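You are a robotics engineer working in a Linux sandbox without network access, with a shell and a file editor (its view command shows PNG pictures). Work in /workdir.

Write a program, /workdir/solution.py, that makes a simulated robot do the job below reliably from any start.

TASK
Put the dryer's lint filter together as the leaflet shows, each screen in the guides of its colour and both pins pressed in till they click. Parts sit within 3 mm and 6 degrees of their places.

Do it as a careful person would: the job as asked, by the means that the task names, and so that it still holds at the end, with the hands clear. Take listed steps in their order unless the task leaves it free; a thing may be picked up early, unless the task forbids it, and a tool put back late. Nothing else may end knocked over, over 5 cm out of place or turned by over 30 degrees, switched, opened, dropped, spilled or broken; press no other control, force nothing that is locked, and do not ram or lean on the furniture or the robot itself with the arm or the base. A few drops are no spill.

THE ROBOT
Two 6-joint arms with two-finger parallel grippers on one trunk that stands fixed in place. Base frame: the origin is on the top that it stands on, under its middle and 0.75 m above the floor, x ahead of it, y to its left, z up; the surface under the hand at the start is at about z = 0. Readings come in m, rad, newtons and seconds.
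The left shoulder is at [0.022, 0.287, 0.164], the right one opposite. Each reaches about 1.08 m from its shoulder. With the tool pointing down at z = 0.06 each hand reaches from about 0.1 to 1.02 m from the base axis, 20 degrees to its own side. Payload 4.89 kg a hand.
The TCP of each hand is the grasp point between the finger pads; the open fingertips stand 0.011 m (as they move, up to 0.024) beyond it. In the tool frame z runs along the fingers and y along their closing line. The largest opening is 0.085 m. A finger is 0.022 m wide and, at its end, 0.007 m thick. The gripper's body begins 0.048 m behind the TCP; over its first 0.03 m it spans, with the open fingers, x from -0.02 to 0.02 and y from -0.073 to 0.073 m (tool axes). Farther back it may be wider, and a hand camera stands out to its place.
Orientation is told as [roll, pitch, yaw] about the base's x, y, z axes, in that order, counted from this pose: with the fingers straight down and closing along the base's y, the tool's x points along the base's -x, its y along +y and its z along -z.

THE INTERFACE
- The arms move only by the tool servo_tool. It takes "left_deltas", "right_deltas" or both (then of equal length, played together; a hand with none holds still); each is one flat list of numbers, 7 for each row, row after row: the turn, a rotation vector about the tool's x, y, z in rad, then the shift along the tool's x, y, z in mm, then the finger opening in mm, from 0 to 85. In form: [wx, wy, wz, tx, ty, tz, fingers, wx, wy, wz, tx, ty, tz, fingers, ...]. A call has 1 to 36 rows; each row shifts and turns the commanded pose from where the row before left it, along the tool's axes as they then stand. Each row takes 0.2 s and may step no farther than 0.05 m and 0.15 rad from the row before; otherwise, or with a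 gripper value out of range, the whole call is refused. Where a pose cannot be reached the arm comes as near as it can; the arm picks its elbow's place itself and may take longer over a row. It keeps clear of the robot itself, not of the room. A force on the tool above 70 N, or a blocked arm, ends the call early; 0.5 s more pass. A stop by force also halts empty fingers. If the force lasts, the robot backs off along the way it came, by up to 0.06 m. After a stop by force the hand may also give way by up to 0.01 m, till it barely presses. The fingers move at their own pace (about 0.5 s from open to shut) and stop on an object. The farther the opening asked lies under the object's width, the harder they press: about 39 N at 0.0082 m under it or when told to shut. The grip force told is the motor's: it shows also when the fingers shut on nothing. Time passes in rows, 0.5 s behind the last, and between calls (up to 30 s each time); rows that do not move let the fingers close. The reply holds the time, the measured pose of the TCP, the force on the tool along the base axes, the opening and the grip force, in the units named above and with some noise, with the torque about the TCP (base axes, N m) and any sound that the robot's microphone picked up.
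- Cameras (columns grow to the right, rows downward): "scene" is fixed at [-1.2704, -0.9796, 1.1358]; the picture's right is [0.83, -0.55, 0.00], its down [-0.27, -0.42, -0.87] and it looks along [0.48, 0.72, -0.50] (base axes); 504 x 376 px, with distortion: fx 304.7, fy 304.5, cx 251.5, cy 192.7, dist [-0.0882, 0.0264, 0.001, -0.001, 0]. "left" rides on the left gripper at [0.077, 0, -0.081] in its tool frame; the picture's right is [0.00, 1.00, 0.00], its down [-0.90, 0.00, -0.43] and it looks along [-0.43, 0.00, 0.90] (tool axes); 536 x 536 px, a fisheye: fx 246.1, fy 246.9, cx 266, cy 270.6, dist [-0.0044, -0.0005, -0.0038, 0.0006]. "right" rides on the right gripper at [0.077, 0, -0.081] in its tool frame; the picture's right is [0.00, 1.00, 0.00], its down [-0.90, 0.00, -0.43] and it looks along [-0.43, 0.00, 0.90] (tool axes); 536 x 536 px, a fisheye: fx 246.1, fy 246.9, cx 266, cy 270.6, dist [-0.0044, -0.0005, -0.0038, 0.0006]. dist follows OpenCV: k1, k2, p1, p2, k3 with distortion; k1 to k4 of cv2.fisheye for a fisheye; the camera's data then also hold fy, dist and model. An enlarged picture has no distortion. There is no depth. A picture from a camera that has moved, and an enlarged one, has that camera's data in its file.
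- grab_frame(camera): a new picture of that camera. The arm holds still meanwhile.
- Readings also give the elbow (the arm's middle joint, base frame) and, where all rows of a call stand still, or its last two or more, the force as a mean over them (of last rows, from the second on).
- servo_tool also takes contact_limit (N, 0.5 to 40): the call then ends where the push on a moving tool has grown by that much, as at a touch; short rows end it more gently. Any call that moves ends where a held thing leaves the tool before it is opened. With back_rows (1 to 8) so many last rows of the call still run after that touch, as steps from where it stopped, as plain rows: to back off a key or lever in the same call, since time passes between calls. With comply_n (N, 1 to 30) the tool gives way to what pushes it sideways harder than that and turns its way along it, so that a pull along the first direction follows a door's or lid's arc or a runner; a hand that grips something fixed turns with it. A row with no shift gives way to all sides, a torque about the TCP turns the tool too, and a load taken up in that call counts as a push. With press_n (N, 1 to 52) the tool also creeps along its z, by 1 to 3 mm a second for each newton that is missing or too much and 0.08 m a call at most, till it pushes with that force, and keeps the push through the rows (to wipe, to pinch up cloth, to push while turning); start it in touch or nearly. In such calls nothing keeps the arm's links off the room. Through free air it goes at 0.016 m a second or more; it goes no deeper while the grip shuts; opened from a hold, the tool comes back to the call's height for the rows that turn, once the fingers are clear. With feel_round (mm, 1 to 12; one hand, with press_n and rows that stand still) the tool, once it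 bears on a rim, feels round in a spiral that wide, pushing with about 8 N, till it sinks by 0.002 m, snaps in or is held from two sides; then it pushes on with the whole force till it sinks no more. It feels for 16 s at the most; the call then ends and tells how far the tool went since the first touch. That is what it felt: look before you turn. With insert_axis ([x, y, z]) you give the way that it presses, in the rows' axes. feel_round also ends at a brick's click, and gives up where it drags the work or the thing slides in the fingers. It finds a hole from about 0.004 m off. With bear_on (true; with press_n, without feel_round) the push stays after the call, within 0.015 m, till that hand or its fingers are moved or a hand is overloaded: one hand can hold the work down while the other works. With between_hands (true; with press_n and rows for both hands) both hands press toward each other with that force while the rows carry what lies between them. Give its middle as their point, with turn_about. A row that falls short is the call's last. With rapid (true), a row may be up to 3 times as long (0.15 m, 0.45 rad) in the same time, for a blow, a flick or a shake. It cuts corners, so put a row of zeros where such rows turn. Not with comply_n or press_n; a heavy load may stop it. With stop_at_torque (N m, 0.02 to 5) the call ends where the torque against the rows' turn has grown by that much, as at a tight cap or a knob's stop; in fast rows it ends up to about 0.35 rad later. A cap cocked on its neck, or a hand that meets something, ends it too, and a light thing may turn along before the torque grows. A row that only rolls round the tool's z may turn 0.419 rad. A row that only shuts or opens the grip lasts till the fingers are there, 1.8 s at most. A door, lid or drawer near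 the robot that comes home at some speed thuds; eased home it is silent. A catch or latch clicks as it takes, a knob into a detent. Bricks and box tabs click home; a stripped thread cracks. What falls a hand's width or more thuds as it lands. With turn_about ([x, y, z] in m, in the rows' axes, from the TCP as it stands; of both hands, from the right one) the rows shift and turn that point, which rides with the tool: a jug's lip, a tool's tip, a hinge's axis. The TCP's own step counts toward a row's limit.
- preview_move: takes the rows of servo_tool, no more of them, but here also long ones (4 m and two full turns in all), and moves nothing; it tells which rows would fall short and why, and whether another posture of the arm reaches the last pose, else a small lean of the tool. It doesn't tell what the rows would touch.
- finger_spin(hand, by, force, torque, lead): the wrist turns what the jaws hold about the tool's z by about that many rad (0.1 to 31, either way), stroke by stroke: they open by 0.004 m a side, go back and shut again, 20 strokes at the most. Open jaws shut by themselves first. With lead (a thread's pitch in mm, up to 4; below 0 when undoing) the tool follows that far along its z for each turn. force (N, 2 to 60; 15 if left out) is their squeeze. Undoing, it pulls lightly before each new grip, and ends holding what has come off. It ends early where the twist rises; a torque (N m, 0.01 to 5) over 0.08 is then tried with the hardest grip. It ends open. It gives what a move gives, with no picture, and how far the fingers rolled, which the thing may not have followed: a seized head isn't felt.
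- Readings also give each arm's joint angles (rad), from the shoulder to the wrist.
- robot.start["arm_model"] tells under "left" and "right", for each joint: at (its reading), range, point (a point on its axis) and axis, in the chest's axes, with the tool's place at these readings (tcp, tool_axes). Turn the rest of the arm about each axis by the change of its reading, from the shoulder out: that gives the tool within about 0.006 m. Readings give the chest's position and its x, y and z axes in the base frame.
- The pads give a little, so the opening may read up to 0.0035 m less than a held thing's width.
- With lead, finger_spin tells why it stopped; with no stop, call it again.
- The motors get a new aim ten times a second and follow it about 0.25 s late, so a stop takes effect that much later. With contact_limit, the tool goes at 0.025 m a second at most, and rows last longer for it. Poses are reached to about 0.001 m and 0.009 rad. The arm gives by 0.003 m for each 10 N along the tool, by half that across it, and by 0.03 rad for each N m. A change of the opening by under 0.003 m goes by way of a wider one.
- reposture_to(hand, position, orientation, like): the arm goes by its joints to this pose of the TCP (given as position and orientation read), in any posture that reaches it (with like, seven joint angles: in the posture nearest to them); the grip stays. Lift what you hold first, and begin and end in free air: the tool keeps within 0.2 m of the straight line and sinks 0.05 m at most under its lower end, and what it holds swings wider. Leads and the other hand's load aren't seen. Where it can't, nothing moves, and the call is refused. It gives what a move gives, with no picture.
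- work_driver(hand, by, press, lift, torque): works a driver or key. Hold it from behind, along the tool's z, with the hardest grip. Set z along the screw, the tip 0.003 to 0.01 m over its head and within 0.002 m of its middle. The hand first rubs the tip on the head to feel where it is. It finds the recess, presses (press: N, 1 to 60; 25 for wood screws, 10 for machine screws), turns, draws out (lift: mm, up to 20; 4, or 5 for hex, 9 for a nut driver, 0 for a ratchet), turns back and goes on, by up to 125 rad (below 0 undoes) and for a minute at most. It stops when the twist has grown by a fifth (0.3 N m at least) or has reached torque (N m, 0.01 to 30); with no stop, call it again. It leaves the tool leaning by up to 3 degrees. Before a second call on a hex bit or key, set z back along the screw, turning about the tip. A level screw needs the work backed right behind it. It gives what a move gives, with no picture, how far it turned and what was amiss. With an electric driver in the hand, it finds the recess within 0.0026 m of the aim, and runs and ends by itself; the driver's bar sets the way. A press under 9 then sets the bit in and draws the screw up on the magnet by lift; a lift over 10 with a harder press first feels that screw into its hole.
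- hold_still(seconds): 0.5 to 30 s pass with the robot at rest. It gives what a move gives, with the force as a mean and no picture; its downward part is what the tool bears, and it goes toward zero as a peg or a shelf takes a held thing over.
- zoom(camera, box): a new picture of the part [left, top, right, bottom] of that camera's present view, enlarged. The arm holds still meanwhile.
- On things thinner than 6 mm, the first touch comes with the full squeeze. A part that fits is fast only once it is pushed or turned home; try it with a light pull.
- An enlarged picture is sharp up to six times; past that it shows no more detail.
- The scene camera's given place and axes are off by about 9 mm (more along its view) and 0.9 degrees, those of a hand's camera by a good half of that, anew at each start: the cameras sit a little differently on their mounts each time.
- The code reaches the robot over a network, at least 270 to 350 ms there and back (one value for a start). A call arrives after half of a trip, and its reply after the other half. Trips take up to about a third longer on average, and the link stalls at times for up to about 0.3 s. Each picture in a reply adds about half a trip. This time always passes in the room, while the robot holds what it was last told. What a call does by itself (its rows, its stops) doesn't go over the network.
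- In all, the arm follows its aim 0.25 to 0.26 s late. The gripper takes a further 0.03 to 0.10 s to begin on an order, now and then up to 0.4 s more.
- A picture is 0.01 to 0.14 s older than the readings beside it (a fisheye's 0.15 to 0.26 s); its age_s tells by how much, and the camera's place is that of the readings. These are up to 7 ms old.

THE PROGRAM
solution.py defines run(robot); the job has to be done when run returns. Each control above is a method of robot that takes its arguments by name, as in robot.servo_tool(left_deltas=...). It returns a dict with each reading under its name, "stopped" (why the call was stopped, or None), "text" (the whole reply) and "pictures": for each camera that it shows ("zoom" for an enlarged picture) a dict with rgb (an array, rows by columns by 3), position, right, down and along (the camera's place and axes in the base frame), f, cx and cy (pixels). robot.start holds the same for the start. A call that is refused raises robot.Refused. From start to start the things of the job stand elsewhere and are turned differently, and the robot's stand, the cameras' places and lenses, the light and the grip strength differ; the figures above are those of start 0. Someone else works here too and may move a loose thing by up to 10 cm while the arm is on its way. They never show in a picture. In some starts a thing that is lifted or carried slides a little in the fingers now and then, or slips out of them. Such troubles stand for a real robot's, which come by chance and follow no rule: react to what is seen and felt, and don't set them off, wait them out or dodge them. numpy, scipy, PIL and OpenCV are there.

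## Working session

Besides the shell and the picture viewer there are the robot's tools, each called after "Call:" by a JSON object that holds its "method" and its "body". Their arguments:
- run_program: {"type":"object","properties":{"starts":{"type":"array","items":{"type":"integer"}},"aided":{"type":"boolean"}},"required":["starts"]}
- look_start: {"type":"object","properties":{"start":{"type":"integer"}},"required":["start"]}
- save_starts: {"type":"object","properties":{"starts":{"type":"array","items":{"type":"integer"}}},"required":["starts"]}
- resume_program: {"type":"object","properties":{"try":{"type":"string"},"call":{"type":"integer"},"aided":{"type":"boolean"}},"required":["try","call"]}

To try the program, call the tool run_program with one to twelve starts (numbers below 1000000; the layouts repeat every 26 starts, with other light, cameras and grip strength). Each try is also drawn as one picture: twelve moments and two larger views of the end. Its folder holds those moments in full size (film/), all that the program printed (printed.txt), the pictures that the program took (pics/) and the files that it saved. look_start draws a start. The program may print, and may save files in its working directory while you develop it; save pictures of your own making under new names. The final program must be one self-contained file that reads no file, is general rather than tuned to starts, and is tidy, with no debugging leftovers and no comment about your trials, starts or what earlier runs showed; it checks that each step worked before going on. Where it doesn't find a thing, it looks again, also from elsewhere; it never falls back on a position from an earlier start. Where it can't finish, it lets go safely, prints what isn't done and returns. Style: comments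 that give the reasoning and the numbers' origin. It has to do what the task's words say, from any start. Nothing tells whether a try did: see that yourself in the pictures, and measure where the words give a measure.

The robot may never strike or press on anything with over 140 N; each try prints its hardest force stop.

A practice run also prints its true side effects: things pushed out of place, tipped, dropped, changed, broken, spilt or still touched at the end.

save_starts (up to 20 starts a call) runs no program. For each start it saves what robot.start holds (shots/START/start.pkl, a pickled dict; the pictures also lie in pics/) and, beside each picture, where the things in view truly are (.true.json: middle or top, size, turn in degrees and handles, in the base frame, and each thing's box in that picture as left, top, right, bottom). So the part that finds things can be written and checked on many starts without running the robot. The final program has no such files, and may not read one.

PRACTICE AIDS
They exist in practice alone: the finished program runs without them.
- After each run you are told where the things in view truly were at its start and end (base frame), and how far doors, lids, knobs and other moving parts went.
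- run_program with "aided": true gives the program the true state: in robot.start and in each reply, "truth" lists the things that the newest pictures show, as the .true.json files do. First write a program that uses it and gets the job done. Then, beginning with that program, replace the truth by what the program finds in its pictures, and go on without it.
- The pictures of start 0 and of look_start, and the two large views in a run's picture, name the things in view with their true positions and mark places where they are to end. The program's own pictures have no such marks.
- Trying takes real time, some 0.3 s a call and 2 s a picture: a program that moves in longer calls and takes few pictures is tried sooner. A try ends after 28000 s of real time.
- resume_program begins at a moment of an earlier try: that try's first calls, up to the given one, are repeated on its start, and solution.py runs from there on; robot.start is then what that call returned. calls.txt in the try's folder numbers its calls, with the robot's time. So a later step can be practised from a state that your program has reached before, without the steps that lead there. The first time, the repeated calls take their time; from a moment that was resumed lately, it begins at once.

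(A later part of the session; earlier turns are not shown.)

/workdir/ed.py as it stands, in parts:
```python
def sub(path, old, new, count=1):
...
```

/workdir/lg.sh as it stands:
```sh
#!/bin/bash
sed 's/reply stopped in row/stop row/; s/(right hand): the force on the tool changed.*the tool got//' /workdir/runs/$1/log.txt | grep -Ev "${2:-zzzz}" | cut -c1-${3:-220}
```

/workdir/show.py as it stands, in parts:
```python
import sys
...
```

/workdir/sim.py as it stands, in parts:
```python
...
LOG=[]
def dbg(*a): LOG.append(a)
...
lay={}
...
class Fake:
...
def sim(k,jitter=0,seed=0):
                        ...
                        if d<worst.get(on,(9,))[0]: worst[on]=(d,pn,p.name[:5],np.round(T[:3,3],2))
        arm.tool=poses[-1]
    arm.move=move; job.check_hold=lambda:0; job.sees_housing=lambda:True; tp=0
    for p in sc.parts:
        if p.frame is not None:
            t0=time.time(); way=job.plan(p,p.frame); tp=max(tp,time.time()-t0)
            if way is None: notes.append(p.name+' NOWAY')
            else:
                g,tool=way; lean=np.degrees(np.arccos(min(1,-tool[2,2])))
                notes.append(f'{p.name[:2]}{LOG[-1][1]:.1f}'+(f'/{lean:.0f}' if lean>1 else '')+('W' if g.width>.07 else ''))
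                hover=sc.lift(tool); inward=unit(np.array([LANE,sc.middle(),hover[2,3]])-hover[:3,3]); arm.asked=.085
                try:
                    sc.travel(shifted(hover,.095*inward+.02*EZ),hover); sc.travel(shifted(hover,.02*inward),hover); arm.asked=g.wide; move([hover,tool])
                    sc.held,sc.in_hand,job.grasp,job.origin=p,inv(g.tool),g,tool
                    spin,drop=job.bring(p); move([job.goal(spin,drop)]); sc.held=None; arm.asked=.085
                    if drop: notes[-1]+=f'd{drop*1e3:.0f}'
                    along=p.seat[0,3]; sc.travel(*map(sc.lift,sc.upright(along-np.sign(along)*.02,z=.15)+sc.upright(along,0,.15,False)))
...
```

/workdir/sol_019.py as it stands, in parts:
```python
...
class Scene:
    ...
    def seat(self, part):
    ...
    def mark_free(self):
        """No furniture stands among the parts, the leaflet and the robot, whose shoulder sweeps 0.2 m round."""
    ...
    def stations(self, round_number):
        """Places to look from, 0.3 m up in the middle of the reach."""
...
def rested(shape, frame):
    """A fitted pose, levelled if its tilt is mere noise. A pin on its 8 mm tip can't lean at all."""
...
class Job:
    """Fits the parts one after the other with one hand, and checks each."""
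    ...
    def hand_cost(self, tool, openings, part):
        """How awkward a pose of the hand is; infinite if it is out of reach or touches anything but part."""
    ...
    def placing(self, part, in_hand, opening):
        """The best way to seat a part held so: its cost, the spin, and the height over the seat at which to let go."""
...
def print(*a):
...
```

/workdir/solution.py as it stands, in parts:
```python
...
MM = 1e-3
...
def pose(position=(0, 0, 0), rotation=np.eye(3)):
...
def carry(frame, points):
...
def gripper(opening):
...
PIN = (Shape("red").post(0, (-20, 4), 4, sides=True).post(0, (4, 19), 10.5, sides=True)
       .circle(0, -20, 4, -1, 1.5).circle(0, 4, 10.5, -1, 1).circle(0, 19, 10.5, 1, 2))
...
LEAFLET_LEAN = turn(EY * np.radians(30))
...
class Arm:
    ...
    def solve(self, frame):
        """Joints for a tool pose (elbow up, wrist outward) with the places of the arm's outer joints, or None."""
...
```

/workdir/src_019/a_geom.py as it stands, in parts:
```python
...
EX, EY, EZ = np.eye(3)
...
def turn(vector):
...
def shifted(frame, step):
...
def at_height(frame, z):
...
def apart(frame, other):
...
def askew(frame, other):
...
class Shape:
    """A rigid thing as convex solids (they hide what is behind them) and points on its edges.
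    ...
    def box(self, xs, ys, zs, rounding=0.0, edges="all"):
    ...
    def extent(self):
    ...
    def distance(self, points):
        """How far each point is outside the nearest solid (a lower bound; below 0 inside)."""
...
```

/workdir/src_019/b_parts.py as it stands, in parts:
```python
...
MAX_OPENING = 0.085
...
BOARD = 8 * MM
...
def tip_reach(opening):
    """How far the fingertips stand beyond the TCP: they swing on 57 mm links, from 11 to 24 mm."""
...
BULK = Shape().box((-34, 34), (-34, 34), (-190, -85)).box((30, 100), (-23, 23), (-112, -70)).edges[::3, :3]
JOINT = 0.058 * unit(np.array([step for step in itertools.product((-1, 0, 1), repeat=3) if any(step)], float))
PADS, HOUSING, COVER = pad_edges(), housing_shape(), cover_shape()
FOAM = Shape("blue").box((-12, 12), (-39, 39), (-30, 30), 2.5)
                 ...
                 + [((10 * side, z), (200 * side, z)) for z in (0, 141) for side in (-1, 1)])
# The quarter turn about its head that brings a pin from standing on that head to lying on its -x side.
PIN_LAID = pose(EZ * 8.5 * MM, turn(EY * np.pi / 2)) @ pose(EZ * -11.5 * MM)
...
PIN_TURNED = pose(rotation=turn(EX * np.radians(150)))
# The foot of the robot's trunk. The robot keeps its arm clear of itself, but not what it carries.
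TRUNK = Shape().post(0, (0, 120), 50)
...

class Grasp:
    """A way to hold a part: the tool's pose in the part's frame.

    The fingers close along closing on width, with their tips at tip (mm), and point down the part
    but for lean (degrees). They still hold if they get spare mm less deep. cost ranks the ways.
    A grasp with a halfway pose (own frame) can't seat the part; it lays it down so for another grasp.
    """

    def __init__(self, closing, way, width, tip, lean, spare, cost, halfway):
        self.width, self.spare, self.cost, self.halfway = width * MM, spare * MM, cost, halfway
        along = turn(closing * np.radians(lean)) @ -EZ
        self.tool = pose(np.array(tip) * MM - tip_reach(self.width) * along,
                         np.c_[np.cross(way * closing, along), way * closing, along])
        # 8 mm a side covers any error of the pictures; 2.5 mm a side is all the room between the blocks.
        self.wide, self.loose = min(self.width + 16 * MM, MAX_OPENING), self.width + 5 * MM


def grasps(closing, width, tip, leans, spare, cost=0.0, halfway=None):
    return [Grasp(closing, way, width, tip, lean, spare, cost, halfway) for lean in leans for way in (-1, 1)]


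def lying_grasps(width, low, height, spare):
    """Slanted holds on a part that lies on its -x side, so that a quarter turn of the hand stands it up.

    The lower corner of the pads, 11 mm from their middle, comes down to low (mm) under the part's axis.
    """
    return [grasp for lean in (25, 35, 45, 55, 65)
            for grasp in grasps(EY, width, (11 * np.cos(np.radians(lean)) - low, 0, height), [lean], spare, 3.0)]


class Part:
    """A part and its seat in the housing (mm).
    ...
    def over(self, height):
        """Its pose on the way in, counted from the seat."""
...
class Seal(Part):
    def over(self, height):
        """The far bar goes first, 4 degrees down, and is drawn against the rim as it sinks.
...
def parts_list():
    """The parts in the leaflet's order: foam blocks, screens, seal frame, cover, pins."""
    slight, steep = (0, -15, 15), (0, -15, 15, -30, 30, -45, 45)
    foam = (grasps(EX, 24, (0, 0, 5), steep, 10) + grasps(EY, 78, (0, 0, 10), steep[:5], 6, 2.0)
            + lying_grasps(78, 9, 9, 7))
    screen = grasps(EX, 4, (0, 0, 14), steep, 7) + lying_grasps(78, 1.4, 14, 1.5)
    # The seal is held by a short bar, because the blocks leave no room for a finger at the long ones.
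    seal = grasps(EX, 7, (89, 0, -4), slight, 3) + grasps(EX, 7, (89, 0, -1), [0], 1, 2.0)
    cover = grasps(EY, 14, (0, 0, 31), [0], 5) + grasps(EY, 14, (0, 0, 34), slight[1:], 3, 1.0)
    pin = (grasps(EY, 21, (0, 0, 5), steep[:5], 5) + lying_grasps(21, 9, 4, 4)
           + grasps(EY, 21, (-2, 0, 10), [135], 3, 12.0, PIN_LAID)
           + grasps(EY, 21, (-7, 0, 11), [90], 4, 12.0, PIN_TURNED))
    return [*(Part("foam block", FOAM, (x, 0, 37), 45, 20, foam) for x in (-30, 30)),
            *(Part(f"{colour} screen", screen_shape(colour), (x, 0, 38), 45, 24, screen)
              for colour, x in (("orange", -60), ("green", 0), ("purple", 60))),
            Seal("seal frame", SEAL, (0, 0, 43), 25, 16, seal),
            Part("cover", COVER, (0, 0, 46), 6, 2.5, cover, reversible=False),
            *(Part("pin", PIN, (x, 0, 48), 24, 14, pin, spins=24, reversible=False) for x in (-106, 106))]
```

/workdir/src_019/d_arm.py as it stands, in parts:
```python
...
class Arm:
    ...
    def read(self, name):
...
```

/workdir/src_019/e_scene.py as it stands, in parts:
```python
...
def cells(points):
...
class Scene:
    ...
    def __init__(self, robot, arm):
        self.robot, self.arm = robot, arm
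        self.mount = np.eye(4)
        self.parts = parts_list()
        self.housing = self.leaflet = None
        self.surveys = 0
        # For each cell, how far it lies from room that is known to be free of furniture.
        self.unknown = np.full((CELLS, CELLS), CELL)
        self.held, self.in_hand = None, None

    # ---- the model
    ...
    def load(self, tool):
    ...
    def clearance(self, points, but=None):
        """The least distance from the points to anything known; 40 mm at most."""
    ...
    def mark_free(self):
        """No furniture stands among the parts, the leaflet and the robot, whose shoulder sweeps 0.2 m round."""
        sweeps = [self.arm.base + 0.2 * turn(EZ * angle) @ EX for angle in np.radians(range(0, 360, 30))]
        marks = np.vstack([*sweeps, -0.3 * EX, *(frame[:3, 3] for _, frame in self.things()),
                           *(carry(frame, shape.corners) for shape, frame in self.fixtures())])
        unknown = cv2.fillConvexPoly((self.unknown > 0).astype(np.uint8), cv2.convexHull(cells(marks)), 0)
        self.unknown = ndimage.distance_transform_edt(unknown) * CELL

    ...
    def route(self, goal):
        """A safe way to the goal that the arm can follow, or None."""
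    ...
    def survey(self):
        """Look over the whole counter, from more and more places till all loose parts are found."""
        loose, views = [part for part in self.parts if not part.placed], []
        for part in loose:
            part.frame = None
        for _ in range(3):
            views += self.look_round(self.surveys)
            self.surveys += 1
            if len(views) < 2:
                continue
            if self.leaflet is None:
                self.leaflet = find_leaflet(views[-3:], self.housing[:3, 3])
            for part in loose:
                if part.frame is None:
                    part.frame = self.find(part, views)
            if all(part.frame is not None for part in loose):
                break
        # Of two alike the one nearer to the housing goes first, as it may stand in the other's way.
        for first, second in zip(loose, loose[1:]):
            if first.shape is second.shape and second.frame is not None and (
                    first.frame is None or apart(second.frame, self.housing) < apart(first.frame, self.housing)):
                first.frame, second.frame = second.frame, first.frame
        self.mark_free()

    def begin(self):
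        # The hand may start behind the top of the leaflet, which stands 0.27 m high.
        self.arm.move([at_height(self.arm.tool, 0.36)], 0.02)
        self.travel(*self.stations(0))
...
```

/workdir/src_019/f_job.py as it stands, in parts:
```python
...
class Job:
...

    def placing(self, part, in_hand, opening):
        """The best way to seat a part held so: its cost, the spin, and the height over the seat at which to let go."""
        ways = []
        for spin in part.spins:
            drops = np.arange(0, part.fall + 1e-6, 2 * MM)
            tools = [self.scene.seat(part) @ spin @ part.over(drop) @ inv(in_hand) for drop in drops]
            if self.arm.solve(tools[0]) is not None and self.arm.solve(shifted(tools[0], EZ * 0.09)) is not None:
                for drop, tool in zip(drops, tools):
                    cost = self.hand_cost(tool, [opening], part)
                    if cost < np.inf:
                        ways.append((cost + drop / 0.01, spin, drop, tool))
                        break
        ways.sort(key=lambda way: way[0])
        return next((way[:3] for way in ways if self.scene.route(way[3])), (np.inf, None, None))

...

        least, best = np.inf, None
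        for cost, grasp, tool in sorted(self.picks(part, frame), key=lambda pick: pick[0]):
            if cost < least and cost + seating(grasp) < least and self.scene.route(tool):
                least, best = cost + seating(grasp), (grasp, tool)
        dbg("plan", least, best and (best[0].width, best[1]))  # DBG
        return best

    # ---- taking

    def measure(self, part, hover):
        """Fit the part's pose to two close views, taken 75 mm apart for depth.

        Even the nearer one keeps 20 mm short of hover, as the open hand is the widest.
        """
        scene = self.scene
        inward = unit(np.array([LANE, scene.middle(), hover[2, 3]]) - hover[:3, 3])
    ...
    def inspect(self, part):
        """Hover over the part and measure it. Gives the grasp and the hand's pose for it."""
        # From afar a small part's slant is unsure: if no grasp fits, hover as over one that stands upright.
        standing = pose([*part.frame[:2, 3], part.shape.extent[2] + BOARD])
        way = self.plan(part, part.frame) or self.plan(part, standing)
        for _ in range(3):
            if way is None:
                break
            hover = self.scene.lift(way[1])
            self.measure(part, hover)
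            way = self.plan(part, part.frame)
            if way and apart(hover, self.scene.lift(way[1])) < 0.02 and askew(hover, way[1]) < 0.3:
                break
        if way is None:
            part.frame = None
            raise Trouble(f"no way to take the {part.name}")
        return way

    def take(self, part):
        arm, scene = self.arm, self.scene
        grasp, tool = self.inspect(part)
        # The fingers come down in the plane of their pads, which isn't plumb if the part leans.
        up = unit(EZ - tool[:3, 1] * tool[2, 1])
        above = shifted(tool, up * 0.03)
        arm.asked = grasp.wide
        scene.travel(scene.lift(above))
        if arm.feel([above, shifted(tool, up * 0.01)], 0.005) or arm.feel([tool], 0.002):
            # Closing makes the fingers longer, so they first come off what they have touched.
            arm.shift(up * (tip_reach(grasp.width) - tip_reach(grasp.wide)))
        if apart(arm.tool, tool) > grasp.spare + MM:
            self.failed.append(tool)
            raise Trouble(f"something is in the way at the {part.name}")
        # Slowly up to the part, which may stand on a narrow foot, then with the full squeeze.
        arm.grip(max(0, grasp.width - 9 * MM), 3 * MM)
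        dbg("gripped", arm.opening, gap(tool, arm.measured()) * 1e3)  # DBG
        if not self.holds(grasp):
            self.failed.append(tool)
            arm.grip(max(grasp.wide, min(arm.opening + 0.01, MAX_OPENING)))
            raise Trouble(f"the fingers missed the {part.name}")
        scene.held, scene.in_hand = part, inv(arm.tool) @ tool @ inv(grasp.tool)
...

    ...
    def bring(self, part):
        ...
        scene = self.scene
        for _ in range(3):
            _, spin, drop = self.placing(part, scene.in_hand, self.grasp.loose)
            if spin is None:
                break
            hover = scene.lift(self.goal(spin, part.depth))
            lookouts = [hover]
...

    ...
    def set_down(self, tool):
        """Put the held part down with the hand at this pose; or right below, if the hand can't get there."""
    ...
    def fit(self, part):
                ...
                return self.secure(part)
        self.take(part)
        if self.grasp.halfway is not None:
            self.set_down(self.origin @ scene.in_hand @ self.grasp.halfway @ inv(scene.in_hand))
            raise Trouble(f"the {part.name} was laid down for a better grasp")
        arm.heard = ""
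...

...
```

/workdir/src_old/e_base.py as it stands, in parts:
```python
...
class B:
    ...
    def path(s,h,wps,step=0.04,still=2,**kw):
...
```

```bash
cd /workdir && cp sol_019.py solution.py && grep -h "mount\|leaflet" runs/019_start30/log.txt runs/019_start25/log.txt | cut -c1-200; cat > t24.py <<'E'
from sim import *
def P(x,y,z,a,b,c): return pose(np.array([x,y,z])*MM,Rotation.from_euler('xyz',[a,b,c],True).as_matrix())
def setup(H,ly,upto=7):
    job=Job(Fake()); sc=job.scene
    sc.housing=H; sc.leaflet=pose([.4635,ly,0],LEAFLET_LEAN)
    for p in sc.parts[:upto]: p.frame,p.placed=sc.seat(p),True
    sc.mark_free(); job.arm.tool=sc.stations(0)[2]
    return job,sc
if __name__=='__main__':
  for H,F in ((P(273,-4,0,0,0,-85),P(175.0,106.7,11.4,-89.2,-0.3,103.4)),(P(285,15,0,0,0,-92),P(99.8,97.9,21.5,-179.9,0.5,-153.7))):
    job,sc=setup(H,0.0); p=sc.parts[7]; p.frame=rested(PIN,F); print(job.arm.range.T)
    for g in p.grasps:
      for tw in p.twins:
        tool=p.frame@tw@g.tool; lean=np.degrees(np.arccos(-tool[2,2]))
        if lean<68 and abs(tool[2,1])<.1:
            so=job.arm.solve(tool)
            fingers=carry(tool,np.vstack([gripper(o).edges[:,:3] for o in (g.wide,g.width)]))
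            laid=None if g.halfway is None else p.frame@tw@g.halfway
            print(g.cost,round(lean),tool[:3,3]*1e3,tool[:3,2],so is not None,'%.1f'%(fingers[:,2].min()*1e3),'%.2f'%job.hand_cost(tool,[g.wide,g.width],p),'%.2f'%job.placing(p,inv(g.tool),g.loose)[0] if laid is None else ('laid',round(laid[2,0],2),laid[:3,3]*1e3,round(job.hand_cost(laid@g.tool,[g.loose],p),2)))
E
python3 t24.py
```

```text
 30.9 v6 c17 mount <-1.0 1.3 0.9|0.0 -0.5 -0.0> ((<271.7 -4.2 -0.0|0.0 0.0 -7.1> 0.968) (<272.2 -4.5 0.0|0.0 -0.0 -7.2> 0.961))
 47.8 v9 c26 leaflet <465.2 15.5 0.0|0.0 30.0 0.0> 0.548
 32.1 v6 c18 mount <-3.0 -0.9 13.1|0.3 0.1 -0.3> ((<274.6 15.3 -0.0|-0.0 0.0 -97.8> 0.963) (<274.7 15.5 -0.0|0.0 0.0 -97.8> 0.93))
 48.5 v9 c27 leaflet <467.7 14.5 -0.0|0.0 30.0 0.6> 0.459
[[-2.97 -1.66  0.    0.03 -1.15 -2.97 -3.05]
 [ 2.97  1.95  0.    2.86  4.76  2.97  3.05]]
0.0 60 [149.55 100.64  23.62] [ 0.84  0.2  -0.5 ] True 1.9 inf 16.07
0.0 60 [149.55 100.64  23.62] [ 0.84  0.2  -0.5 ] True 1.9 inf 16.73
0.0 60 [149.55 100.64  23.62] [ 0.84  0.2  -0.5 ] True 1.9 inf 16.73
0.0 60 [149.55 100.64  23.62] [ 0.84  0.2  -0.5 ] True 1.9 inf 16.07
3.0 65 [149.57 100.64  22.7 ] [ 0.88  0.21 -0.42] True 2.4 inf 10.91
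3.0 65 [149.57 100.64  22.7 ] [ 0.88  0.21 -0.42] True 2.4 inf 10.29
3.0 55 [151.64 101.13  25.43] [ 0.8   0.19 -0.57] True 2.4 inf 24.20
3.0 55 [151.64 101.13  25.43] [ 0.8   0.19 -0.57] True 2.4 inf 23.49
3.0 45 [154.3  101.77  27.46] [ 0.69  0.16 -0.71] True 2.4 inf 43.86
3.0 45 [154.3  101.77  27.46] [ 0.69  0.16 -0.71] True 2.4 inf 26.17
3.0 35 [157.48 102.52  28.73] [ 0.56  0.13 -0.82] True 2.4 3.01 83.00
3.0 35 [157.48 102.52  28.73] [ 0.56  0.13 -0.82] True 2.4 inf 61.87
3.0 25 [161.06 103.38  29.19] [ 0.41  0.1  -0.91] True 2.4 1.79 108.68
3.0 25 [161.06 103.38  29.19] [ 0.41  0.1  -0.91] True 2.4 3.27 85.79
12.0 45 [182.08 108.39  26.68] [-0.69 -0.16 -0.71] True 1.6 inf ('laid', np.float64(-0.0), array([166.73, 104.73,  -0.1 ]), inf)
12.0 45 [182.08 108.39  26.68] [-0.69 -0.16 -0.71] True 1.6 inf ('laid', np.float64(-0.0), array([166.73, 104.73,  -0.1 ]), inf)
12.0 0 [164.3  104.15  28.83] [-0. -0. -1.] True 4.4 1.65 ('laid', np.float64(1.0), array([175. , 106.7,  11.4]), np.float64(0.62))
12.0 0 [164.3  104.15  28.83] [-0. -0. -1.] True 4.4 1.02 ('laid', np.float64(1.0), array([175. , 106.7,  11.4]), np.float64(1.39))
[[-2.97 -1.66  0.    0.03 -1.15 -2.97 -3.05]
 [ 2.97  1.95  0.    2.86  4.76  2.97  3.05]]
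12.0 45 [86.1  91.13 28.78] [ 0.63  0.31 -0.71] True 3.7 inf ('laid', np.float64(1.0), array([110.11, 103.  ,  13.  ]), inf)
12.0 45 [84.82 94.91 28.78] [ 0.69  0.14 -0.71] True 3.7 inf ('laid', np.float64(1.0), array([111.08, 100.15,  13.  ]), inf)
12.0 45 [84.55 98.89 28.78] [ 0.71 -0.05 -0.71] True 3.7 inf ('laid', np.float64(1.0), array([111.28,  97.16,  13.  ]), inf)
12.0 45 [ 85.33 102.8   28.78] [ 0.67 -0.23 -0.71] True 3.7 26.69 ('laid', np.float64(1.0), array([110.69,  94.21,  13.  ]), inf)
12.0 45 [ 87.09 106.38  28.78] [ 0.59 -0.39 -0.71] True 3.7 50.56 ('laid', np.float64(1.0), array([109.37,  91.52,  13.  ]), inf)
12.0 45 [ 89.72 109.38  28.78] [ 0.47 -0.53 -0.71] True 3.7 74.01 ('laid', np.float64(1.0), array([107.39,  89.26,  13.  ]), inf)
12.0 45 [ 93.03 111.6   28.78] [ 0.31 -0.63 -0.71] True 3.7 95.63 ('laid', np.float64(1.0), array([104.9 ,  87.59,  13.  ]), inf)
12.0 45 [ 96.81 112.88  28.78] [ 0.14 -0.69 -0.71] True 3.7 97.76 ('laid', np.float64(1.0), array([102.05,  86.62,  13.  ]), inf)
12.0 45 [100.79 113.15  28.78] [-0.05 -0.71 -0.71] True 3.7 82.50 ('laid', np.float64(1.0), array([99.06, 86.42, 13.  ]), inf)
12.0 45 [104.7  112.37  28.78] [-0.23 -0.67 -0.71] True 3.7 59.74 ('laid', np.float64(1.0), array([96.11, 87.01, 13.  ]), inf)
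12.0 45 [108.28 110.61  28.78] [-0.39 -0.59 -0.71] True 3.7 35.69 ('laid', np.float64(1.0), array([93.42, 88.33, 13.  ]), inf)
12.0 45 [111.28 107.98  28.78] [-0.53 -0.47 -0.71] True 3.7 16.91 ('laid', np.float64(1.0), array([91.16, 90.31, 13.  ]), inf)
12.0 45 [113.5  104.67  28.78] [-0.63 -0.31 -0.71] True 3.7 6.21 ('laid', np.float64(1.0), array([89.49, 92.8 , 13.  ]), inf)
12.0 45 [114.78 100.89  28.78] [-0.69 -0.14 -0.71] True 3.7 3.98 ('laid', np.float64(1.0), array([88.52, 95.65, 13.  ]), inf)
12.0 45 [115.05  96.91  28.78] [-0.71  0.05 -0.71] True 3.7 2.99 ('laid', np.float64(1.0), array([88.32, 98.64, 13.  ]), inf)
12.0 45 [114.27  93.    28.78] [-0.67  0.23 -0.71] True 3.7 2.56 ('laid', np.float64(1.0), array([ 88.91, 101.59,  13.  ]), inf)
12.0 45 [112.51  89.42  28.78] [-0.59  0.39 -0.71] True 3.7 2.14 ('laid', np.float64(1.0), array([ 90.23, 104.28,  13.  ]), inf)
12.0 45 [109.88  86.42  28.78] [-0.47  0.53 -0.71] True 3.7 1.72 ('laid', np.float64(1.0), array([ 92.21, 106.54,  13.  ]), inf)
12.0 45 [106.57  84.2   28.78] [-0.31  0.63 -0.71] True 3.7 1.18 ('laid', np.float64(1.0), array([ 94.7 , 108.21,  13.  ]), inf)
12.0 45 [102.79  82.92  28.78] [-0.14  0.69 -0.71] True 3.7 inf ('laid', np.float64(1.0), array([ 97.55, 109.18,  13.  ]), inf)
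12.0 45 [98.81 82.65 28.78] [ 0.05  0.71 -0.71] True 3.7 inf ('laid', np.float64(1.0), array([100.54, 109.38,  13.  ]), inf)
12.0 45 [94.9  83.43 28.78] [ 0.23  0.67 -0.71] False 3.7 inf ('laid', np.float64(1.0), array([103.49, 108.79,  13.  ]), inf)
12.0 45 [91.32 85.19 28.78] [ 0.39  0.59 -0.71] True 3.7 inf ('laid', np.float64(1.0), array([106.18, 107.47,  13.  ]), inf)
12.0 45 [88.32 87.82 28.78] [ 0.53  0.47 -0.71] True 3.7 inf ('laid', np.float64(1.0), array([108.44, 105.49,  13.  ]), inf)
12.0 45 [86.1  91.13 28.78] [ 0.63  0.31 -0.71] True 3.7 inf ('laid', np.float64(1.0), array([110.11, 103.  ,  13.  ]), np.float64(5.91))
12.0 45 [84.82 94.91 28.78] [ 0.69  0.14 -0.71] True 3.7 inf ('laid', np.float64(1.0), array([111.08, 100.15,  13.  ]), np.float64(4.0))
12.0 45 [84.55 98.89 28.78] [ 0.71 -0.05 -0.71] True 3.7 inf ('laid', np.float64(1.0), array([111.28,  97.16,  13.  ]), np.float64(3.12))
12.0 45 [ 85.33 102.8   28.78] [ 0.67 -0.23 -0.71] True 3.7 inf ('laid', np.float64(1.0), array([110.69,  94.21,  13.  ]), np.float64(2.7))
12.0 45 [ 87.09 106.38  28.78] [ 0.59 -0.39 -0.71] True 3.7 inf ('laid', np.float64(1.0), array([109.37,  91.52,  13.  ]), np.float64(2.3))
12.0 45 [ 89.72 109.38  28.78] [ 0.47 -0.53 -0.71] True 3.7 inf ('laid', np.float64(1.0), array([107.39,  89.26,  13.  ]), np.float64(1.86))
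12.0 45 [ 93.03 111.6   28.78] [ 0.31 -0.63 -0.71] True 3.7 inf ('laid', np.float64(1.0), array([104.9 ,  87.59,  13.  ]), np.float64(1.18))
12.0 45 [ 96.81 112.88  28.78] [ 0.14 -0.69 -0.71] True 3.7 inf ('laid', np.float64(1.0), array([102.05,  86.62,  13.  ]), inf)
12.0 45 [100.79 113.15  28.78] [-0.05 -0.71 -0.71] False 3.7 inf ('laid', np.float64(1.0), array([99.06, 86.42, 13.  ]), inf)
12.0 45 [104.7  112.37  28.78] [-0.23 -0.67 -0.71] False 3.7 inf ('laid', np.float64(1.0), array([96.11, 87.01, 13.  ]), inf)
12.0 45 [108.28 110.61  28.78] [-0.39 -0.59 -0.71] False 3.7 inf ('laid', np.float64(1.0), array([93.42, 88.33, 13.  ]), inf)
12.0 45 [111.28 107.98  28.78] [-0.53 -0.47 -0.71] True 3.7 inf ('laid', np.float64(1.0), array([91.16, 90.31, 13.  ]), inf)
12.0 45 [113.5  104.67  28.78] [-0.63 -0.31 -0.71] True 3.7 inf ('laid', np.float64(1.0), array([89.49, 92.8 , 13.  ]), inf)
12.0 45 [114.78 100.89  28.78] [-0.69 -0.14 -0.71] True 3.7 inf ('laid', np.float64(1.0), array([88.52, 95.65, 13.  ]), inf)
12.0 45 [115.05  96.91  28.78] [-0.71  0.05 -0.71] True 3.7 inf ('laid', np.float64(1.0), array([88.32, 98.64, 13.  ]), inf)
12.0 45 [114.27  93.    28.78] [-0.67  0.23 -0.71] True 3.7 inf ('laid', np.float64(1.0), array([ 88.91, 101.59,  13.  ]), np.float64(27.44))
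12.0 45 [112.51  89.42  28.78] [-0.59  0.39 -0.71] True 3.7 inf ('laid', np.float64(1.0), array([ 90.23, 104.28,  13.  ]), np.float64(51.83))
12.0 45 [109.88  86.42  28.78] [-0.47  0.53 -0.71] True 3.7 inf ('laid', np.float64(1.0), array([ 92.21, 106.54,  13.  ]), np.float64(79.14))
12.0 45 [106.57  84.2   28.78] [-0.31  0.63 -0.71] True 3.7 inf ('laid', np.float64(1.0), array([ 94.7 , 108.21,  13.  ]), np.float64(95.63))
12.0 45 [102.79  82.92  28.78] [-0.14  0.69 -0.71] True 3.7 inf ('laid', np.float64(1.0), array([ 97.55, 109.18,  13.  ]), np.float64(97.76))
12.0 45 [98.81 82.65 28.78] [ 0.05  0.71 -0.71] True 3.7 inf ('laid', np.float64(1.0), array([100.54, 109.38,  13.  ]), np.float64(87.95))
12.0 45 [94.9  83.43 28.78] [ 0.23  0.67 -0.71] True 3.7 inf ('laid', np.float64(1.0), array([103.49, 108.79,  13.  ]), np.float64(64.28))
12.0 45 [91.32 85.19 28.78] [ 0.39  0.59 -0.71] True 3.7 inf ('laid', np.float64(1.0), array([106.18, 107.47,  13.  ]), np.float64(38.86))
12.0 45 [88.32 87.82 28.78] [ 0.53  0.47 -0.71] True 3.7 inf ('laid', np.float64(1.0), array([108.44, 105.49,  13.  ]), np.float64(16.91))/workdir/t24.py:14: RuntimeWarning: invalid value encountered in arccos
  tool=p.frame@tw@g.tool; lean=np.degrees(np.arccos(-tool[2,2]))
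```

```bash
cd /workdir && grep -H "left the tool\|slipped" runs/*/log.txt | grep -v PRINT.the.hand | sed 's/stopped in row.*one//' | cut -c1-170; ./lg.sh 019_start25 'follow' 170 | grep -B4 -A14 "heard: thud\|left the tool" | head -40; grep -h "board" lay.txt | awk '{print $3}' | sort | uniq -c; python3 - <<'E'
import json,glob
s={}
for f in glob.glob('/workdir/shots/*/pics/*scene*.true.json'):
    d=json.load(open(f))
    for x in (d if isinstance(d,list) else d.get('things',[])):
        s.setdefault(x['name'],[]).append(x)
for n,v in s.items():
    if 'board' in n: print(n,len(v),v[0])
E
```

```text
runs/011_start0/log.txt:390.7 v59 c259   reply  <391.0 -247.6 95.0|179.8 -14.8 -90.0> [0.40 -0.30 -0.10] [0.05 0.00 -0.01]
runs/011_start0/log.txt:395.9 v59 c263 PRINT the cover slipped out of the fingers; looking again
runs/019_start25/log.txt:437.1 v59 c332   reply  <269.3 -178.8 144.6|180.0 -0.6 -89.4> [-0.40 -0.20 0.20] [-0.03 0.02 -0.01]
runs/019_start30/log.txt:552.9 v69 c403   reply heard: thud /  <181.6 12.4 159.9|-179.9 0.0 -20.1> [0.60 -0.30 -0.90] [-0.01 0.00 0.01]
410.2 v57 c313 plan 0.211 (0.014 <385.4 -254.7 63.6|-180.0 -0.0 -89.0>)
420.0 v59 c319 inspect cover <386.1 -253.1 8.0|-0.1 -0.1 90.8> 0.969 0.976
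420.0 v59 c322 plan 0.000531 (0.014 <386.1 -253.1 63.6|-180.0 0.0 -89.2>)
432.6 v59 c328 gripped 0.0142 [-0.07 -0.23 -0.12 -3.03 1.96 -0.03]
437.1 v59 c332   stop row 8 (right hand): the held thing left the tool; the commanded pose is now the measured one <269.3 -178.8 144.6|180.0 -0.6 -89.4> [-0.40 -0.20 0.20
437.1 v59 c332 PRINT the hand didn't arrive (stopped in row 8 (right hand): the held thing left the tool; the commanded pose is now the measured one); looking again
452.6 v62 c343 survey cover ((<384.3 -254.1 7.4|-1.1 0.0 91.0> 0.913) (<384.4 -216.7 5.5|-1.6 0.1 91.5> 0.618) (<278.3 19.6 48.6|-2.2 0.8 82.9> 0.472))
452.6 v62 c343 survey pin ((<134.0 155.6 18.9|-0.9 -1.1 108.4> 0.996) (<146.9 59.5 19.3|-0.9 0.3 -150.3> 0.984))
452.6 v62 c343 survey pin ((<146.9 59.5 19.3|-0.9 0.3 -150.3> 0.984))
452.6 v62 c346 plan 0.143 (0.014 <384.3 -254.1 63.0|180.0 0.0 91.0>)
470.3 v64 c352 inspect cover <384.7 -253.1 8.4|0.2 -0.1 90.9> 0.95 0.956
470.3 v64 c355 plan 0.0002 (0.014 <384.7 -253.1 64.1|-180.0 -0.0 90.9>)
483.1 v64 c361 gripped 0.0143 [-0.50 0.52 0.12 -0.00 -0.00 5.13]
494.8 v65 c367 hold [0.87 -0.55 0.51 0.87 -0.42 -2.05] (0.974 0.974) 0.0143 
501.0 v67 c372 hold [0.84 -0.53 0.60 0.75 -0.38 -2.04] (0.942 0.942) 0.0143 
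509.3 v67 c377 lowered 0.217 0 [0.00 0.00] [-0.10 0.02 -0.22 -3.24 1.22 4.77]
519.8 v68 c384 seated cover [-0.34 -0.27 0.09 1.67 3.93 2.83] 0.876 (0.876 0.571 0.865 0.826 0.888 0.877)
519.8 v68 c393 plan 0.897 (0.021 <146.9 59.5 48.8|180.0 -0.0 149.7>)
529.9 v70 c399 inspect pin <146.9 59.8 20.9|0.3 2.4 -2.3> 0.913 0.867
529.9 v70 c406 plan 0.843 (0.021 <146.9 59.8 50.3|-180.0 -0.0 147.7>)
     16 fittings
     22 parts
lint filter parts board 34 {'name': 'lint filter parts board', 'centre': [0.326, 0.247, 0.017], 'size': [0.17, 0.22, 0.034], 'yaw': -87.0, 'tilt': 0, 'foot_top_z': [0.0, 0.034], 'box': [300, 168, 340, 202]}
lint filter fittings board 25 {'name': 'lint filter fittings board', 'centre': [0.31, -0.261, 0.01], 'size': [0.246, 0.25, 0.02], 'yaw': -86.0, 'tilt': 0, 'foot_top_z': [0.0, 0.02], 'box': [388, 221, 425, 251]}
```

```bash
cd /workdir && python3 show.py 019_start30:70,71,72 1.0 3 -p
```

```text
(no output)
```

View /workdir/v/a.png

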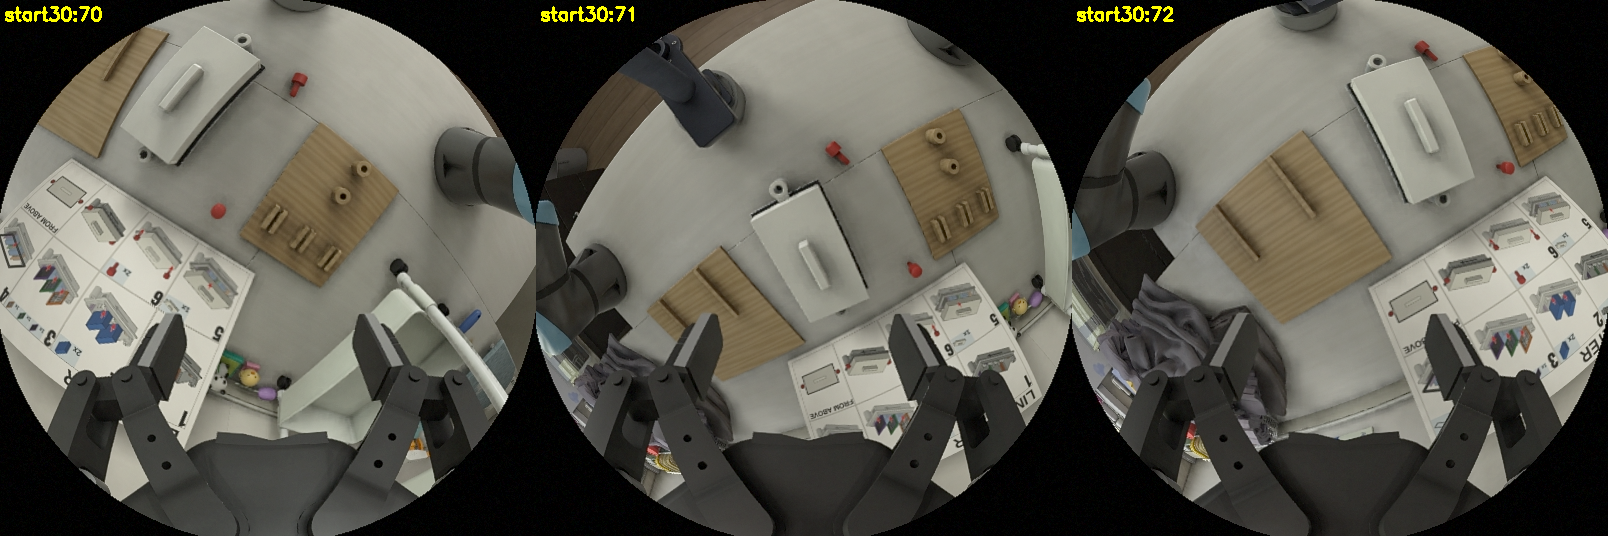

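```bash
cd /workdir && cat > /tmp/e.py <<'E'
from ed import *
b,e,f='src/b_parts.py','src/e_scene.py','src/f_job.py'
s=open(b).read()
i=s.index("# The quarter turn about its head"); j=s.index("# The foot of the robot's trunk")
s=s[:i]+s[j:]
i=s.index("class Grasp:"); j=s.index("def lying_grasps")
s=s[:i]+'''class Grasp:
    """A way to hold a part: the tool's pose in the part's frame.

    The fingers point along along and close along closing on width, with their tips at tip (mm).
    They still hold if they get spare mm less deep. cost ranks the ways.
    """

    def __init__(self, closing, along, width, tip, spare, cost):
        self.width, self.spare, self.cost = width * MM, spare * MM, cost
        self.tool = pose(np.array(tip) * MM - tip_reach(self.width) * along,
                         np.c_[np.cross(closing, along), closing, along])
        # 8 mm a side covers any error of the pictures; 2.5 mm a side is all the room between the blocks.
        self.wide, self.loose = min(self.width + 16 * MM, MAX_OPENING), self.width + 5 * MM


def grasps(closing, width, tip, leans, spare, cost=0.0, down=-EZ):
    """Grasps with the fingers pointing down the part but for each of leans (degrees), the camera on either side."""
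    return [Grasp(way * closing, turn(closing * np.radians(lean)) @ down, width, tip, spare, cost)
            for lean in leans for way in (-1, 1)]


'''+s[j:]
i=s.index("    foam = (grasps(EX, 24"); j=s.index("    # The seal is held")
s=s[:i]+'''    # The grasps with down=-EX can't seat a part. They serve to move one that lies awkwardly.
    foam = (grasps(EX, 24, (0, 0, 5), steep, 10) + grasps(EY, 78, (0, 0, 10), steep[:5], 6, 2.0)
            + lying_grasps(78, 9, 9, 7) + grasps(EZ, 60, (-6, 0, 0), steep[:5], 9, down=-EX))
    screen = (grasps(EX, 4, (0, 0, 14), steep, 7) + lying_grasps(78, 1.4, 14, 1.5)
              + grasps(EZ, 62, (-1.4, 0, 0), [0], 1.5, down=-EX))
'''+s[j:]
i=s.index("           + grasps(EY, 21, (-2, 0, 10)"); j=s.index("    return [*(Part(")
s=s[:i]+'''           + grasps(EY, 21, (-2, 0, 10), [45, 60], 4, down=-EX) + grasps(EY, 21, (-6, 0, 11), [0], 4, down=-EX)
           + grasps(EZ, 40, (-6, 0, 0), [0], 4, 1.5, down=-EX))
'''+s[j:]
open(b,'w').write(s)

sub(e,"""        self.held, self.in_hand = None, None
""","""        # Places that a part stood on at first, and that therefore are flat enough to lay another on.
        self.spots = []
        self.held, self.in_hand = None, None
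""")
sub(e,"""        unknown = cv2.fillConvexPoly((self.unknown > 0).astype(np.uint8), cv2.convexHull(cells(marks)), 0)
""","""        outline = cv2.convexHull(cells(np.vstack([marks, marks * EY])))
        unknown = cv2.fillConvexPoly((self.unknown > 0).astype(np.uint8), outline, 0)
""")
sub(e,"""        self.mark_free()

    def begin""","""        self.mark_free()
        self.spots = self.spots or [np.r_[part.frame[:2, 3], BOARD * (part.shape is COVER)] for part in loose
                                    if part.shape in (FOAM, COVER, PIN) and part.frame is not None]

    def begin""")

s=open(f).read()
i=s.index("    def placing("); j=s.index("    # ---- taking")
s=s[:i]+'''    def cheapest(self, ways):
        """Of ways, each a cost, a choice and poses of the hand, the cheapest cost and choice within reach."""
        for cost, choice, tools in sorted(ways, key=lambda way: way[0]):
            if cost < np.inf and all(map(self.scene.route, tools)):
                return cost, choice
        return np.inf, None

    def placing(self, part, in_hand, opening):
        """The cost of seating a part held so, with the best spin and height over the seat at which to let go."""
        ways = []
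        for spin in part.spins:
            drops = np.arange(0, part.fall + 1e-6, 2 * MM)
            tools = [self.scene.seat(part) @ spin @ part.over(drop) @ inv(in_hand) for drop in drops]
            if self.arm.solve(tools[0]) is not None and self.arm.solve(shifted(tools[0], EZ * 0.09)) is not None:
                for drop, tool in zip(drops, tools):
                    cost = self.hand_cost(tool, [opening], part)
                    if cost < np.inf:
                        ways.append((cost + drop / 0.01, (spin, drop), [tool]))
                        break
        return self.cheapest(ways)

    def picks(self, part, frames):
        """The ways to take a part at any of frames, the cheapest first: cost, grasp and the hand's pose."""
        ways = []
        for grasp, frame in itertools.product(part.grasps, frames):
            tool = frame @ grasp.tool
            cost = grasp.cost + self.hand_cost(tool, [grasp.wide, grasp.width], part)
            if cost < np.inf:
                tried = sum(apart(tool, old) < 0.015 and askew(tool, old) < 0.5 for old in self.failed)
                ways.append((cost + 3 * tried + 0.15 * askew(self.arm.tool, tool), grasp, tool))
        return sorted(ways, key=lambda way: way[0])

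    def stages(self, part, seating):
        """Poses in which the part could lie on a free spot, each with the cost and the hand's pose for going on."""
        for spot, yaw in itertools.product(self.scene.spots, np.radians(range(0, 360, 30))):
            laid = pose(spot + EZ * part.shape.extent[0], turn(EZ * yaw) @ turn(EY * -np.pi / 2))
            if self.scene.clearance(carry(laid, part.shape.edges[:, :3]), part) > 5 * MM:
                ways = [(cost + seating(grasp), tool) for cost, grasp, tool in self.picks(part, [laid])]
                yield laid, *min(ways, key=lambda way: way[0], default=(np.inf, None))

    def plan(self, part, frame):
        """The best way to deal with a part at frame, or None.

        Gives the grasp, the hand's pose for it and, if the part has to be laid down for another
        grasp before it can be seated, its pose there.
        """
        seating = functools.cache(lambda grasp: self.placing(part, inv(grasp.tool), grasp.loose)[0])
        stages = functools.cache(lambda: list(self.stages(part, seating)))

        @functools.cache
        def staging(grasp):
            return self.cheapest([(more + self.hand_cost(laid @ grasp.tool, [grasp.loose], part), laid,
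                                   [laid @ grasp.tool, again]) for laid, more, again in stages()])

        least, best, picks = np.inf, None, self.picks(part, [frame @ twin for twin in part.twins])
        for cost, grasp, tool in picks:
            if cost < least and cost + seating(grasp) < least and self.scene.route(tool):
                least, best = cost + seating(grasp), (grasp, tool, None)
        # Taking a lying part and seating it at a slant costs 5 at the least; the second grasp counts 2.
        for cost, grasp, tool in picks:
            if cost + 7 < least and cost + 2 + staging(grasp)[0] < least and self.scene.route(tool):
                least, best = cost + 2 + staging(grasp)[0], (grasp, tool, staging(grasp)[1])
        dbg("plan", least, best and (best[0].width, *best[1:]))  # DBG
        return best

'''+s[j:]
open(f,'w').write(s)
sub(f,'''"""Hover over the part and measure it. Gives the grasp and the hand's pose for it."""''','''"""Hover over the part and measure it. Gives the plan for it."""''')
sub(f,"""    def take(self, part):
        arm, scene = self.arm, self.scene
        grasp, tool = self.inspect(part)
""","""    def take(self, part, grasp, tool):
        arm, scene = self.arm, self.scene
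""")
sub(f,"""            _, spin, drop = self.placing(part, scene.in_hand, self.grasp.loose)
            if spin is None:
                break
""","""            cost, choice = self.placing(part, scene.in_hand, self.grasp.loose)
            if cost == np.inf:
                break
            spin, drop = choice
""")
sub(f,"""        self.take(part)
        if self.grasp.halfway is not None:
            self.set_down(self.origin @ scene.in_hand @ self.grasp.halfway @ inv(scene.in_hand))
""","""        grasp, tool, laid = self.inspect(part)
        self.take(part, grasp, tool)
        if laid is not None:
            self.set_down(laid @ inv(scene.in_hand))
""")
sub('sim.py',"g,tool=way;","g,tool,laid=way;")
E
cat ed.py; python3 -c "import sys; sys.path.insert(0,'.'); exec(open('/tmp/e.py').read())"; nproc; grep -A22 '^== 0' lay.txt | cut -c1-120 | head -24
```

```text
def sub(path, old, new, count=1):
    p='/workdir/src/'+path+'.py'; s=open(p).read()
    assert s.count(old)>=1, ('missing', path, old[:70])
    assert count!=1 or s.count(old)==1, ('ambiguous', path, old[:70])
    open(p,'w').write(s.replace(old,new))
def between(path, start, end, new):
    p='/workdir/src/'+path+'.py'; s=open(p).read()
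    assert s.count(start)==1, ('start', s.count(start), start)
    i=s.index(start); j=s.index(end,i+1) if end else len(s)
    open(p,'w').write(s[:i]+new+s[j:])
2
== 0 L [0.3309, 0.2037, 0.3345] [0.0, -0.002, 0.0] R [0.5468, -0.1249, 0.2904] [0.002, 0.0, 0.0] [0.0001, -0.0, 0.164] [
   cream trolley [0.488, 0.525, 0.382] [0.235, 0.376, 0.684] -90.0  [0.04, 0.724] 
   filter cover [0.391, -0.254, 0.032] [0.236, 0.098, 0.047] -90.0  [0.008, 0.055] 
   filter foam block [0.142, 0.272, 0.03] [0.024, 0.078, 0.06] 26.0  [0.0, 0.06] 
   filter foam block [0.383, 0.085, 0.03] [0.024, 0.078, 0.06] -99.0  [0.0, 0.06] 
   filter housing [0.186, 0.017, 0.026] [0.236, 0.108, 0.052] -55.0  [0.0, 0.052] 
   green mesh screen [0.365, 0.308, 0.039] [0.004, 0.078, 0.062] -90.0  [0.008, 0.07] 
   lint filter fittings board [0.325, -0.254, 0.01] [0.246, 0.25, 0.02] -90.0  [0.0, 0.02] 
   lint filter leaflet [0.56, 0.018, 0.133] [0.42, 0.193, 0.265] -90.0  [0.0, 0.265] 
   lint filter parts board [0.31, 0.253, 0.017] [0.17, 0.22, 0.034] -90.0  [0.0, 0.034] 
   locking pin [0.358, 0.152, 0.02] [0.021, 0.021, 0.04] 55.0  [0.0, 0.04] 
   locking pin [0.38, 0.035, 0.02] [0.021, 0.021, 0.04] -115.0  [0.0, 0.04] 
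   orange mesh screen [0.365, 0.198, 0.039] [0.004, 0.078, 0.062] -90.0  [0.008, 0.07] 
   purple mesh screen [0.365, 0.253, 0.039] [0.004, 0.078, 0.062] -90.0  [0.008, 0.07] 
   seal frame [0.261, -0.254, 0.023] [0.185, 0.105, 0.006] -90.0  [0.02, 0.026] 
   trolley castor [0.307, 0.433, 0.028] None None  None {'moves': 'turns', 'axis': [0.0, 0.0, 1.0], 'pivot': [0.311, 0.4
   trolley wheel [0.302, 0.433, 0.015] None None  None {'moves': 'turns', 'axis': [0.0, -1.0, 0.0], 'pivot': [0.302, 0.4
== 1 L [0.2701, 0.279, 0.3509] [0.0, 0.0, 0.0] R [0.4744, -0.0156, 0.2819] [0.0, 0.0, 0.0] [-0.0001, 0.0001, 0.1639] [-0
   cream trolley [0.488, 0.525, 0.382] [0.235, 0.376, 0.684] -90.0  [0.04, 0.724] 
   filter cover [0.38, -0.246, 0.032] [0.236, 0.098, 0.047] -91.0  [0.008, 0.055] 
   filter foam block [0.077, 0.161, 0.03] [0.024, 0.078, 0.06] 37.0  [0.0, 0.06] 
   filter foam block [0.182, 0.058, 0.03] [0.024, 0.078, 0.06] -162.0  [0.0, 0.06] 
   filter housing [0.319, 0.026, 0.026] [0.236, 0.108, 0.052] -112.0  [0.0, 0.052] Traceback (most recent call last):
  File "<string>", line 1, in <module>
    import sys; sys.path.insert(0,'.'); exec(open('/tmp/e.py').read())
                                        ~~~~^^^^^^^^^^^^^^^^^^^^^^^^^^
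  File "<string>", line 42, in <module>
  File "/workdir/ed.py", line 2, in sub
    p='/workdir/src/'+path+'.py'; s=open(p).read()
                                    ~~~~^^^
FileNotFoundError: [Errno 2] No such file or directory: '/workdir/src/src/e_scene.py.py'
```

```bash
cd /workdir && cp src_019/* src/ && sed -i "s#p='/workdir/src/'+path+'.py'#p=path if path.endswith('.py') else '/workdir/src/'+path+'.py'#" ed.py && python3 -c "import sys; sys.path.insert(0,'.'); exec(open('/tmp/e.py').read())" && cat > t25.py <<'E'
# random fallen parts: is there a plan, what does it cost, how near does the hand come to the trolley
from sim import *
import collections
def scene_for(k):
    job=Job(Fake()); sc=job.scene; L=lay[k]
    get=lambda n:[x for x in L if n in x[0]]
    F=lambda x:pose(x[1],turn(EZ*np.radians(x[2]))@turn(EY*np.radians(90 if x[3]>45 else 0)))
    sc.housing=at_height(F(get('housing')[0]),0); lf=get('leaflet')[0]
    sc.leaflet=pose([*lf[1][:2],0],turn(EZ*np.radians(lf[2]+90)))@pose([-.0965,0,0],LEAFLET_LEAN)
    t=(get('cream trolley') or [(0,[.488,lf[1][1]+.507],-90)])[0]
    tro=(Shape().box((-188,188),(-118,118),(0,724),edges=None),pose([*t[1][:2],0],turn(EZ*np.radians(t[2]+90))))
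    used=[]
    for p in sc.parts:
        c=[x for x in get(p.name.split()[0]) if not any(x is u for u in used)]
        if c: used.append(c[0]); p.frame=F(c[0]) if p.shape is not COVER else at_height(F(c[0]),BOARD)
    sc.mark_free(); job.arm.tool=sc.stations(0)[2]
    sc.spots=[np.r_[p.frame[:2,3],BOARD*(p.shape is COVER)] for p in sc.parts if p.shape in (FOAM,COVER,PIN) and p.frame is not None]
    return job,sc,tro
if __name__=='__main__':
  rnd=np.random.default_rng(int(sys.argv[2]) if len(sys.argv)>2 else 0); kind=sys.argv[1]; out=[]
  for k in range(26):
    job,sc,tro=scene_for(k)
    n={'pin':7+k%2,'head':7+k%2,'foam':k%2,'screen':2+k%3}[kind]; p=sc.parts[n]
    for q in sc.parts[:n]: q.frame,q.placed=sc.seat(q),True
    if p.frame is None: continue
    a=p.frame[:3,3].copy()
    while True:
        c=a+rnd.uniform(0,.8)*(sc.seat(p)[:3,3]-a)+rnd.normal(0,.04,3); c[2]=.02 if kind=='head' else p.shape.extent[0]
        F=pose(c,turn(EZ*rnd.uniform(0,6.3))@turn(EY*-np.pi*(1 if kind=='head' else .5)))
        if sc.clearance(carry(F,p.shape.edges[:,:3]),p)>0 and np.any(np.abs(carry(inv(sc.housing),c))[:2]>[.084,.044]) and c[0]<.46: break
    p.frame=F; t0=time.time(); way=job.plan(p,F); dt=time.time()-t0; cost=LOG[-1][1]; d=9
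    if way:
        tools=[way[1]]; g=way[0]
        if way[2] is not None:
            tools.append(way[2]@g.tool); p.frame=way[2]; w2=job.plan(p,p.frame); g=w2[0]; tools.append(w2[1])
            if w2[2] is not None: print('twice!',cost,LOG[-1][1])
        c2,ch=job.placing(p,inv(g.tool),g.loose)
        if ch: tools.append(sc.seat(p)@ch[0]@p.over(ch[1])@g.tool)
        for T in tools: d=min(d,tro[0].distance(carry(inv(tro[1]),np.vstack([carry(T,BULK),(job.arm.solve(T)[1][:,None]+JOINT).reshape(-1,3)]))).min())
    out.append(f"{k}:{cost:.0f}{'S' if way and way[2] is not None else ''}"+(f'(trolley {d*1e3:.0f})' if d<.02 else '')+(f'[{c[0]:.2f},{c[1]:.2f} cl {sc.clearance(carry(F,p.shape.edges[:,:3]),p)*1e3:.0f}]' if not way else '')+(f'/{dt:.0f}s' if dt>5 else ''))
  print(kind,' '.join(out))
E
(python3 t25.py pin; python3 t25.py foam) & (python3 t25.py head; python3 t25.py screen); wait
```

```text
pin 0:8 1:6S 2:6S 3:7 4:12S 5:7 6:9S 7:inf[0.42,0.24 cl 40] 8:6S 9:7 10:6S 11:7S 12:inf[0.29,-0.11 cl 13] 13:6S 14:6 15:7S 16:5 17:7 18:6S 19:7S 20:4 21:6S 23:6S 24:7 25:6S
foam 0:9 1:7 2:10S 3:10S 4:9 5:10S 6:8 7:9 8:10 9:10 10:9 11:12S 12:9 13:14S 14:9 15:10(trolley -5) 16:10S 17:inf[0.31,0.22 cl 0] 18:10 19:9S 20:9S 21:14 22:9 23:10S 24:12S 25:9S
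twice! 12.960643907582282 5.7091662277482005
twice! 14.952880036026052 5.853565431301689
twice! 16.55950398684904 5.708166227748203
twice! 12.667821189457005 5.7091662277482005
twice! 12.114209485058314 5.7091662277482005
twice! 15.291162786443579 6.0147636636451205
twice! 48.35756738290229 6.446844581265376
twice! 13.358521223350841 5.838064299520564
twice! 18.93626834875627 6.365902168022092
twice! 13.18956032447251 5.921963760550129
twice! 14.867991939849677 5.866193792715487
twice! 14.756156561520942 5.7081662277482
head 0:13S 1:15S 2:15S 3:17S 4:16S 5:11S 6:inf[0.32,0.15 cl 9] 7:inf[0.19,0.08 cl 40] 8:11S 9:13S 10:12S 11:12S 12:inf[0.41,-0.05 cl 0] 13:12S 14:15S 15:48S 16:13S 17:12S 18:17S 19:14S 20:19S 21:13S 23:15S 24:51S 25:15S
screen 0:8 1:11 2:11 3:11 4:9 5:8 6:11 7:8 8:8 9:7 10:10 11:14S 12:12 13:15S 14:9 15:9 16:9 17:9 18:inf[0.35,0.14 cl 0] 19:8 20:11 21:11S 22:9 23:8 24:12S 25:11S
```

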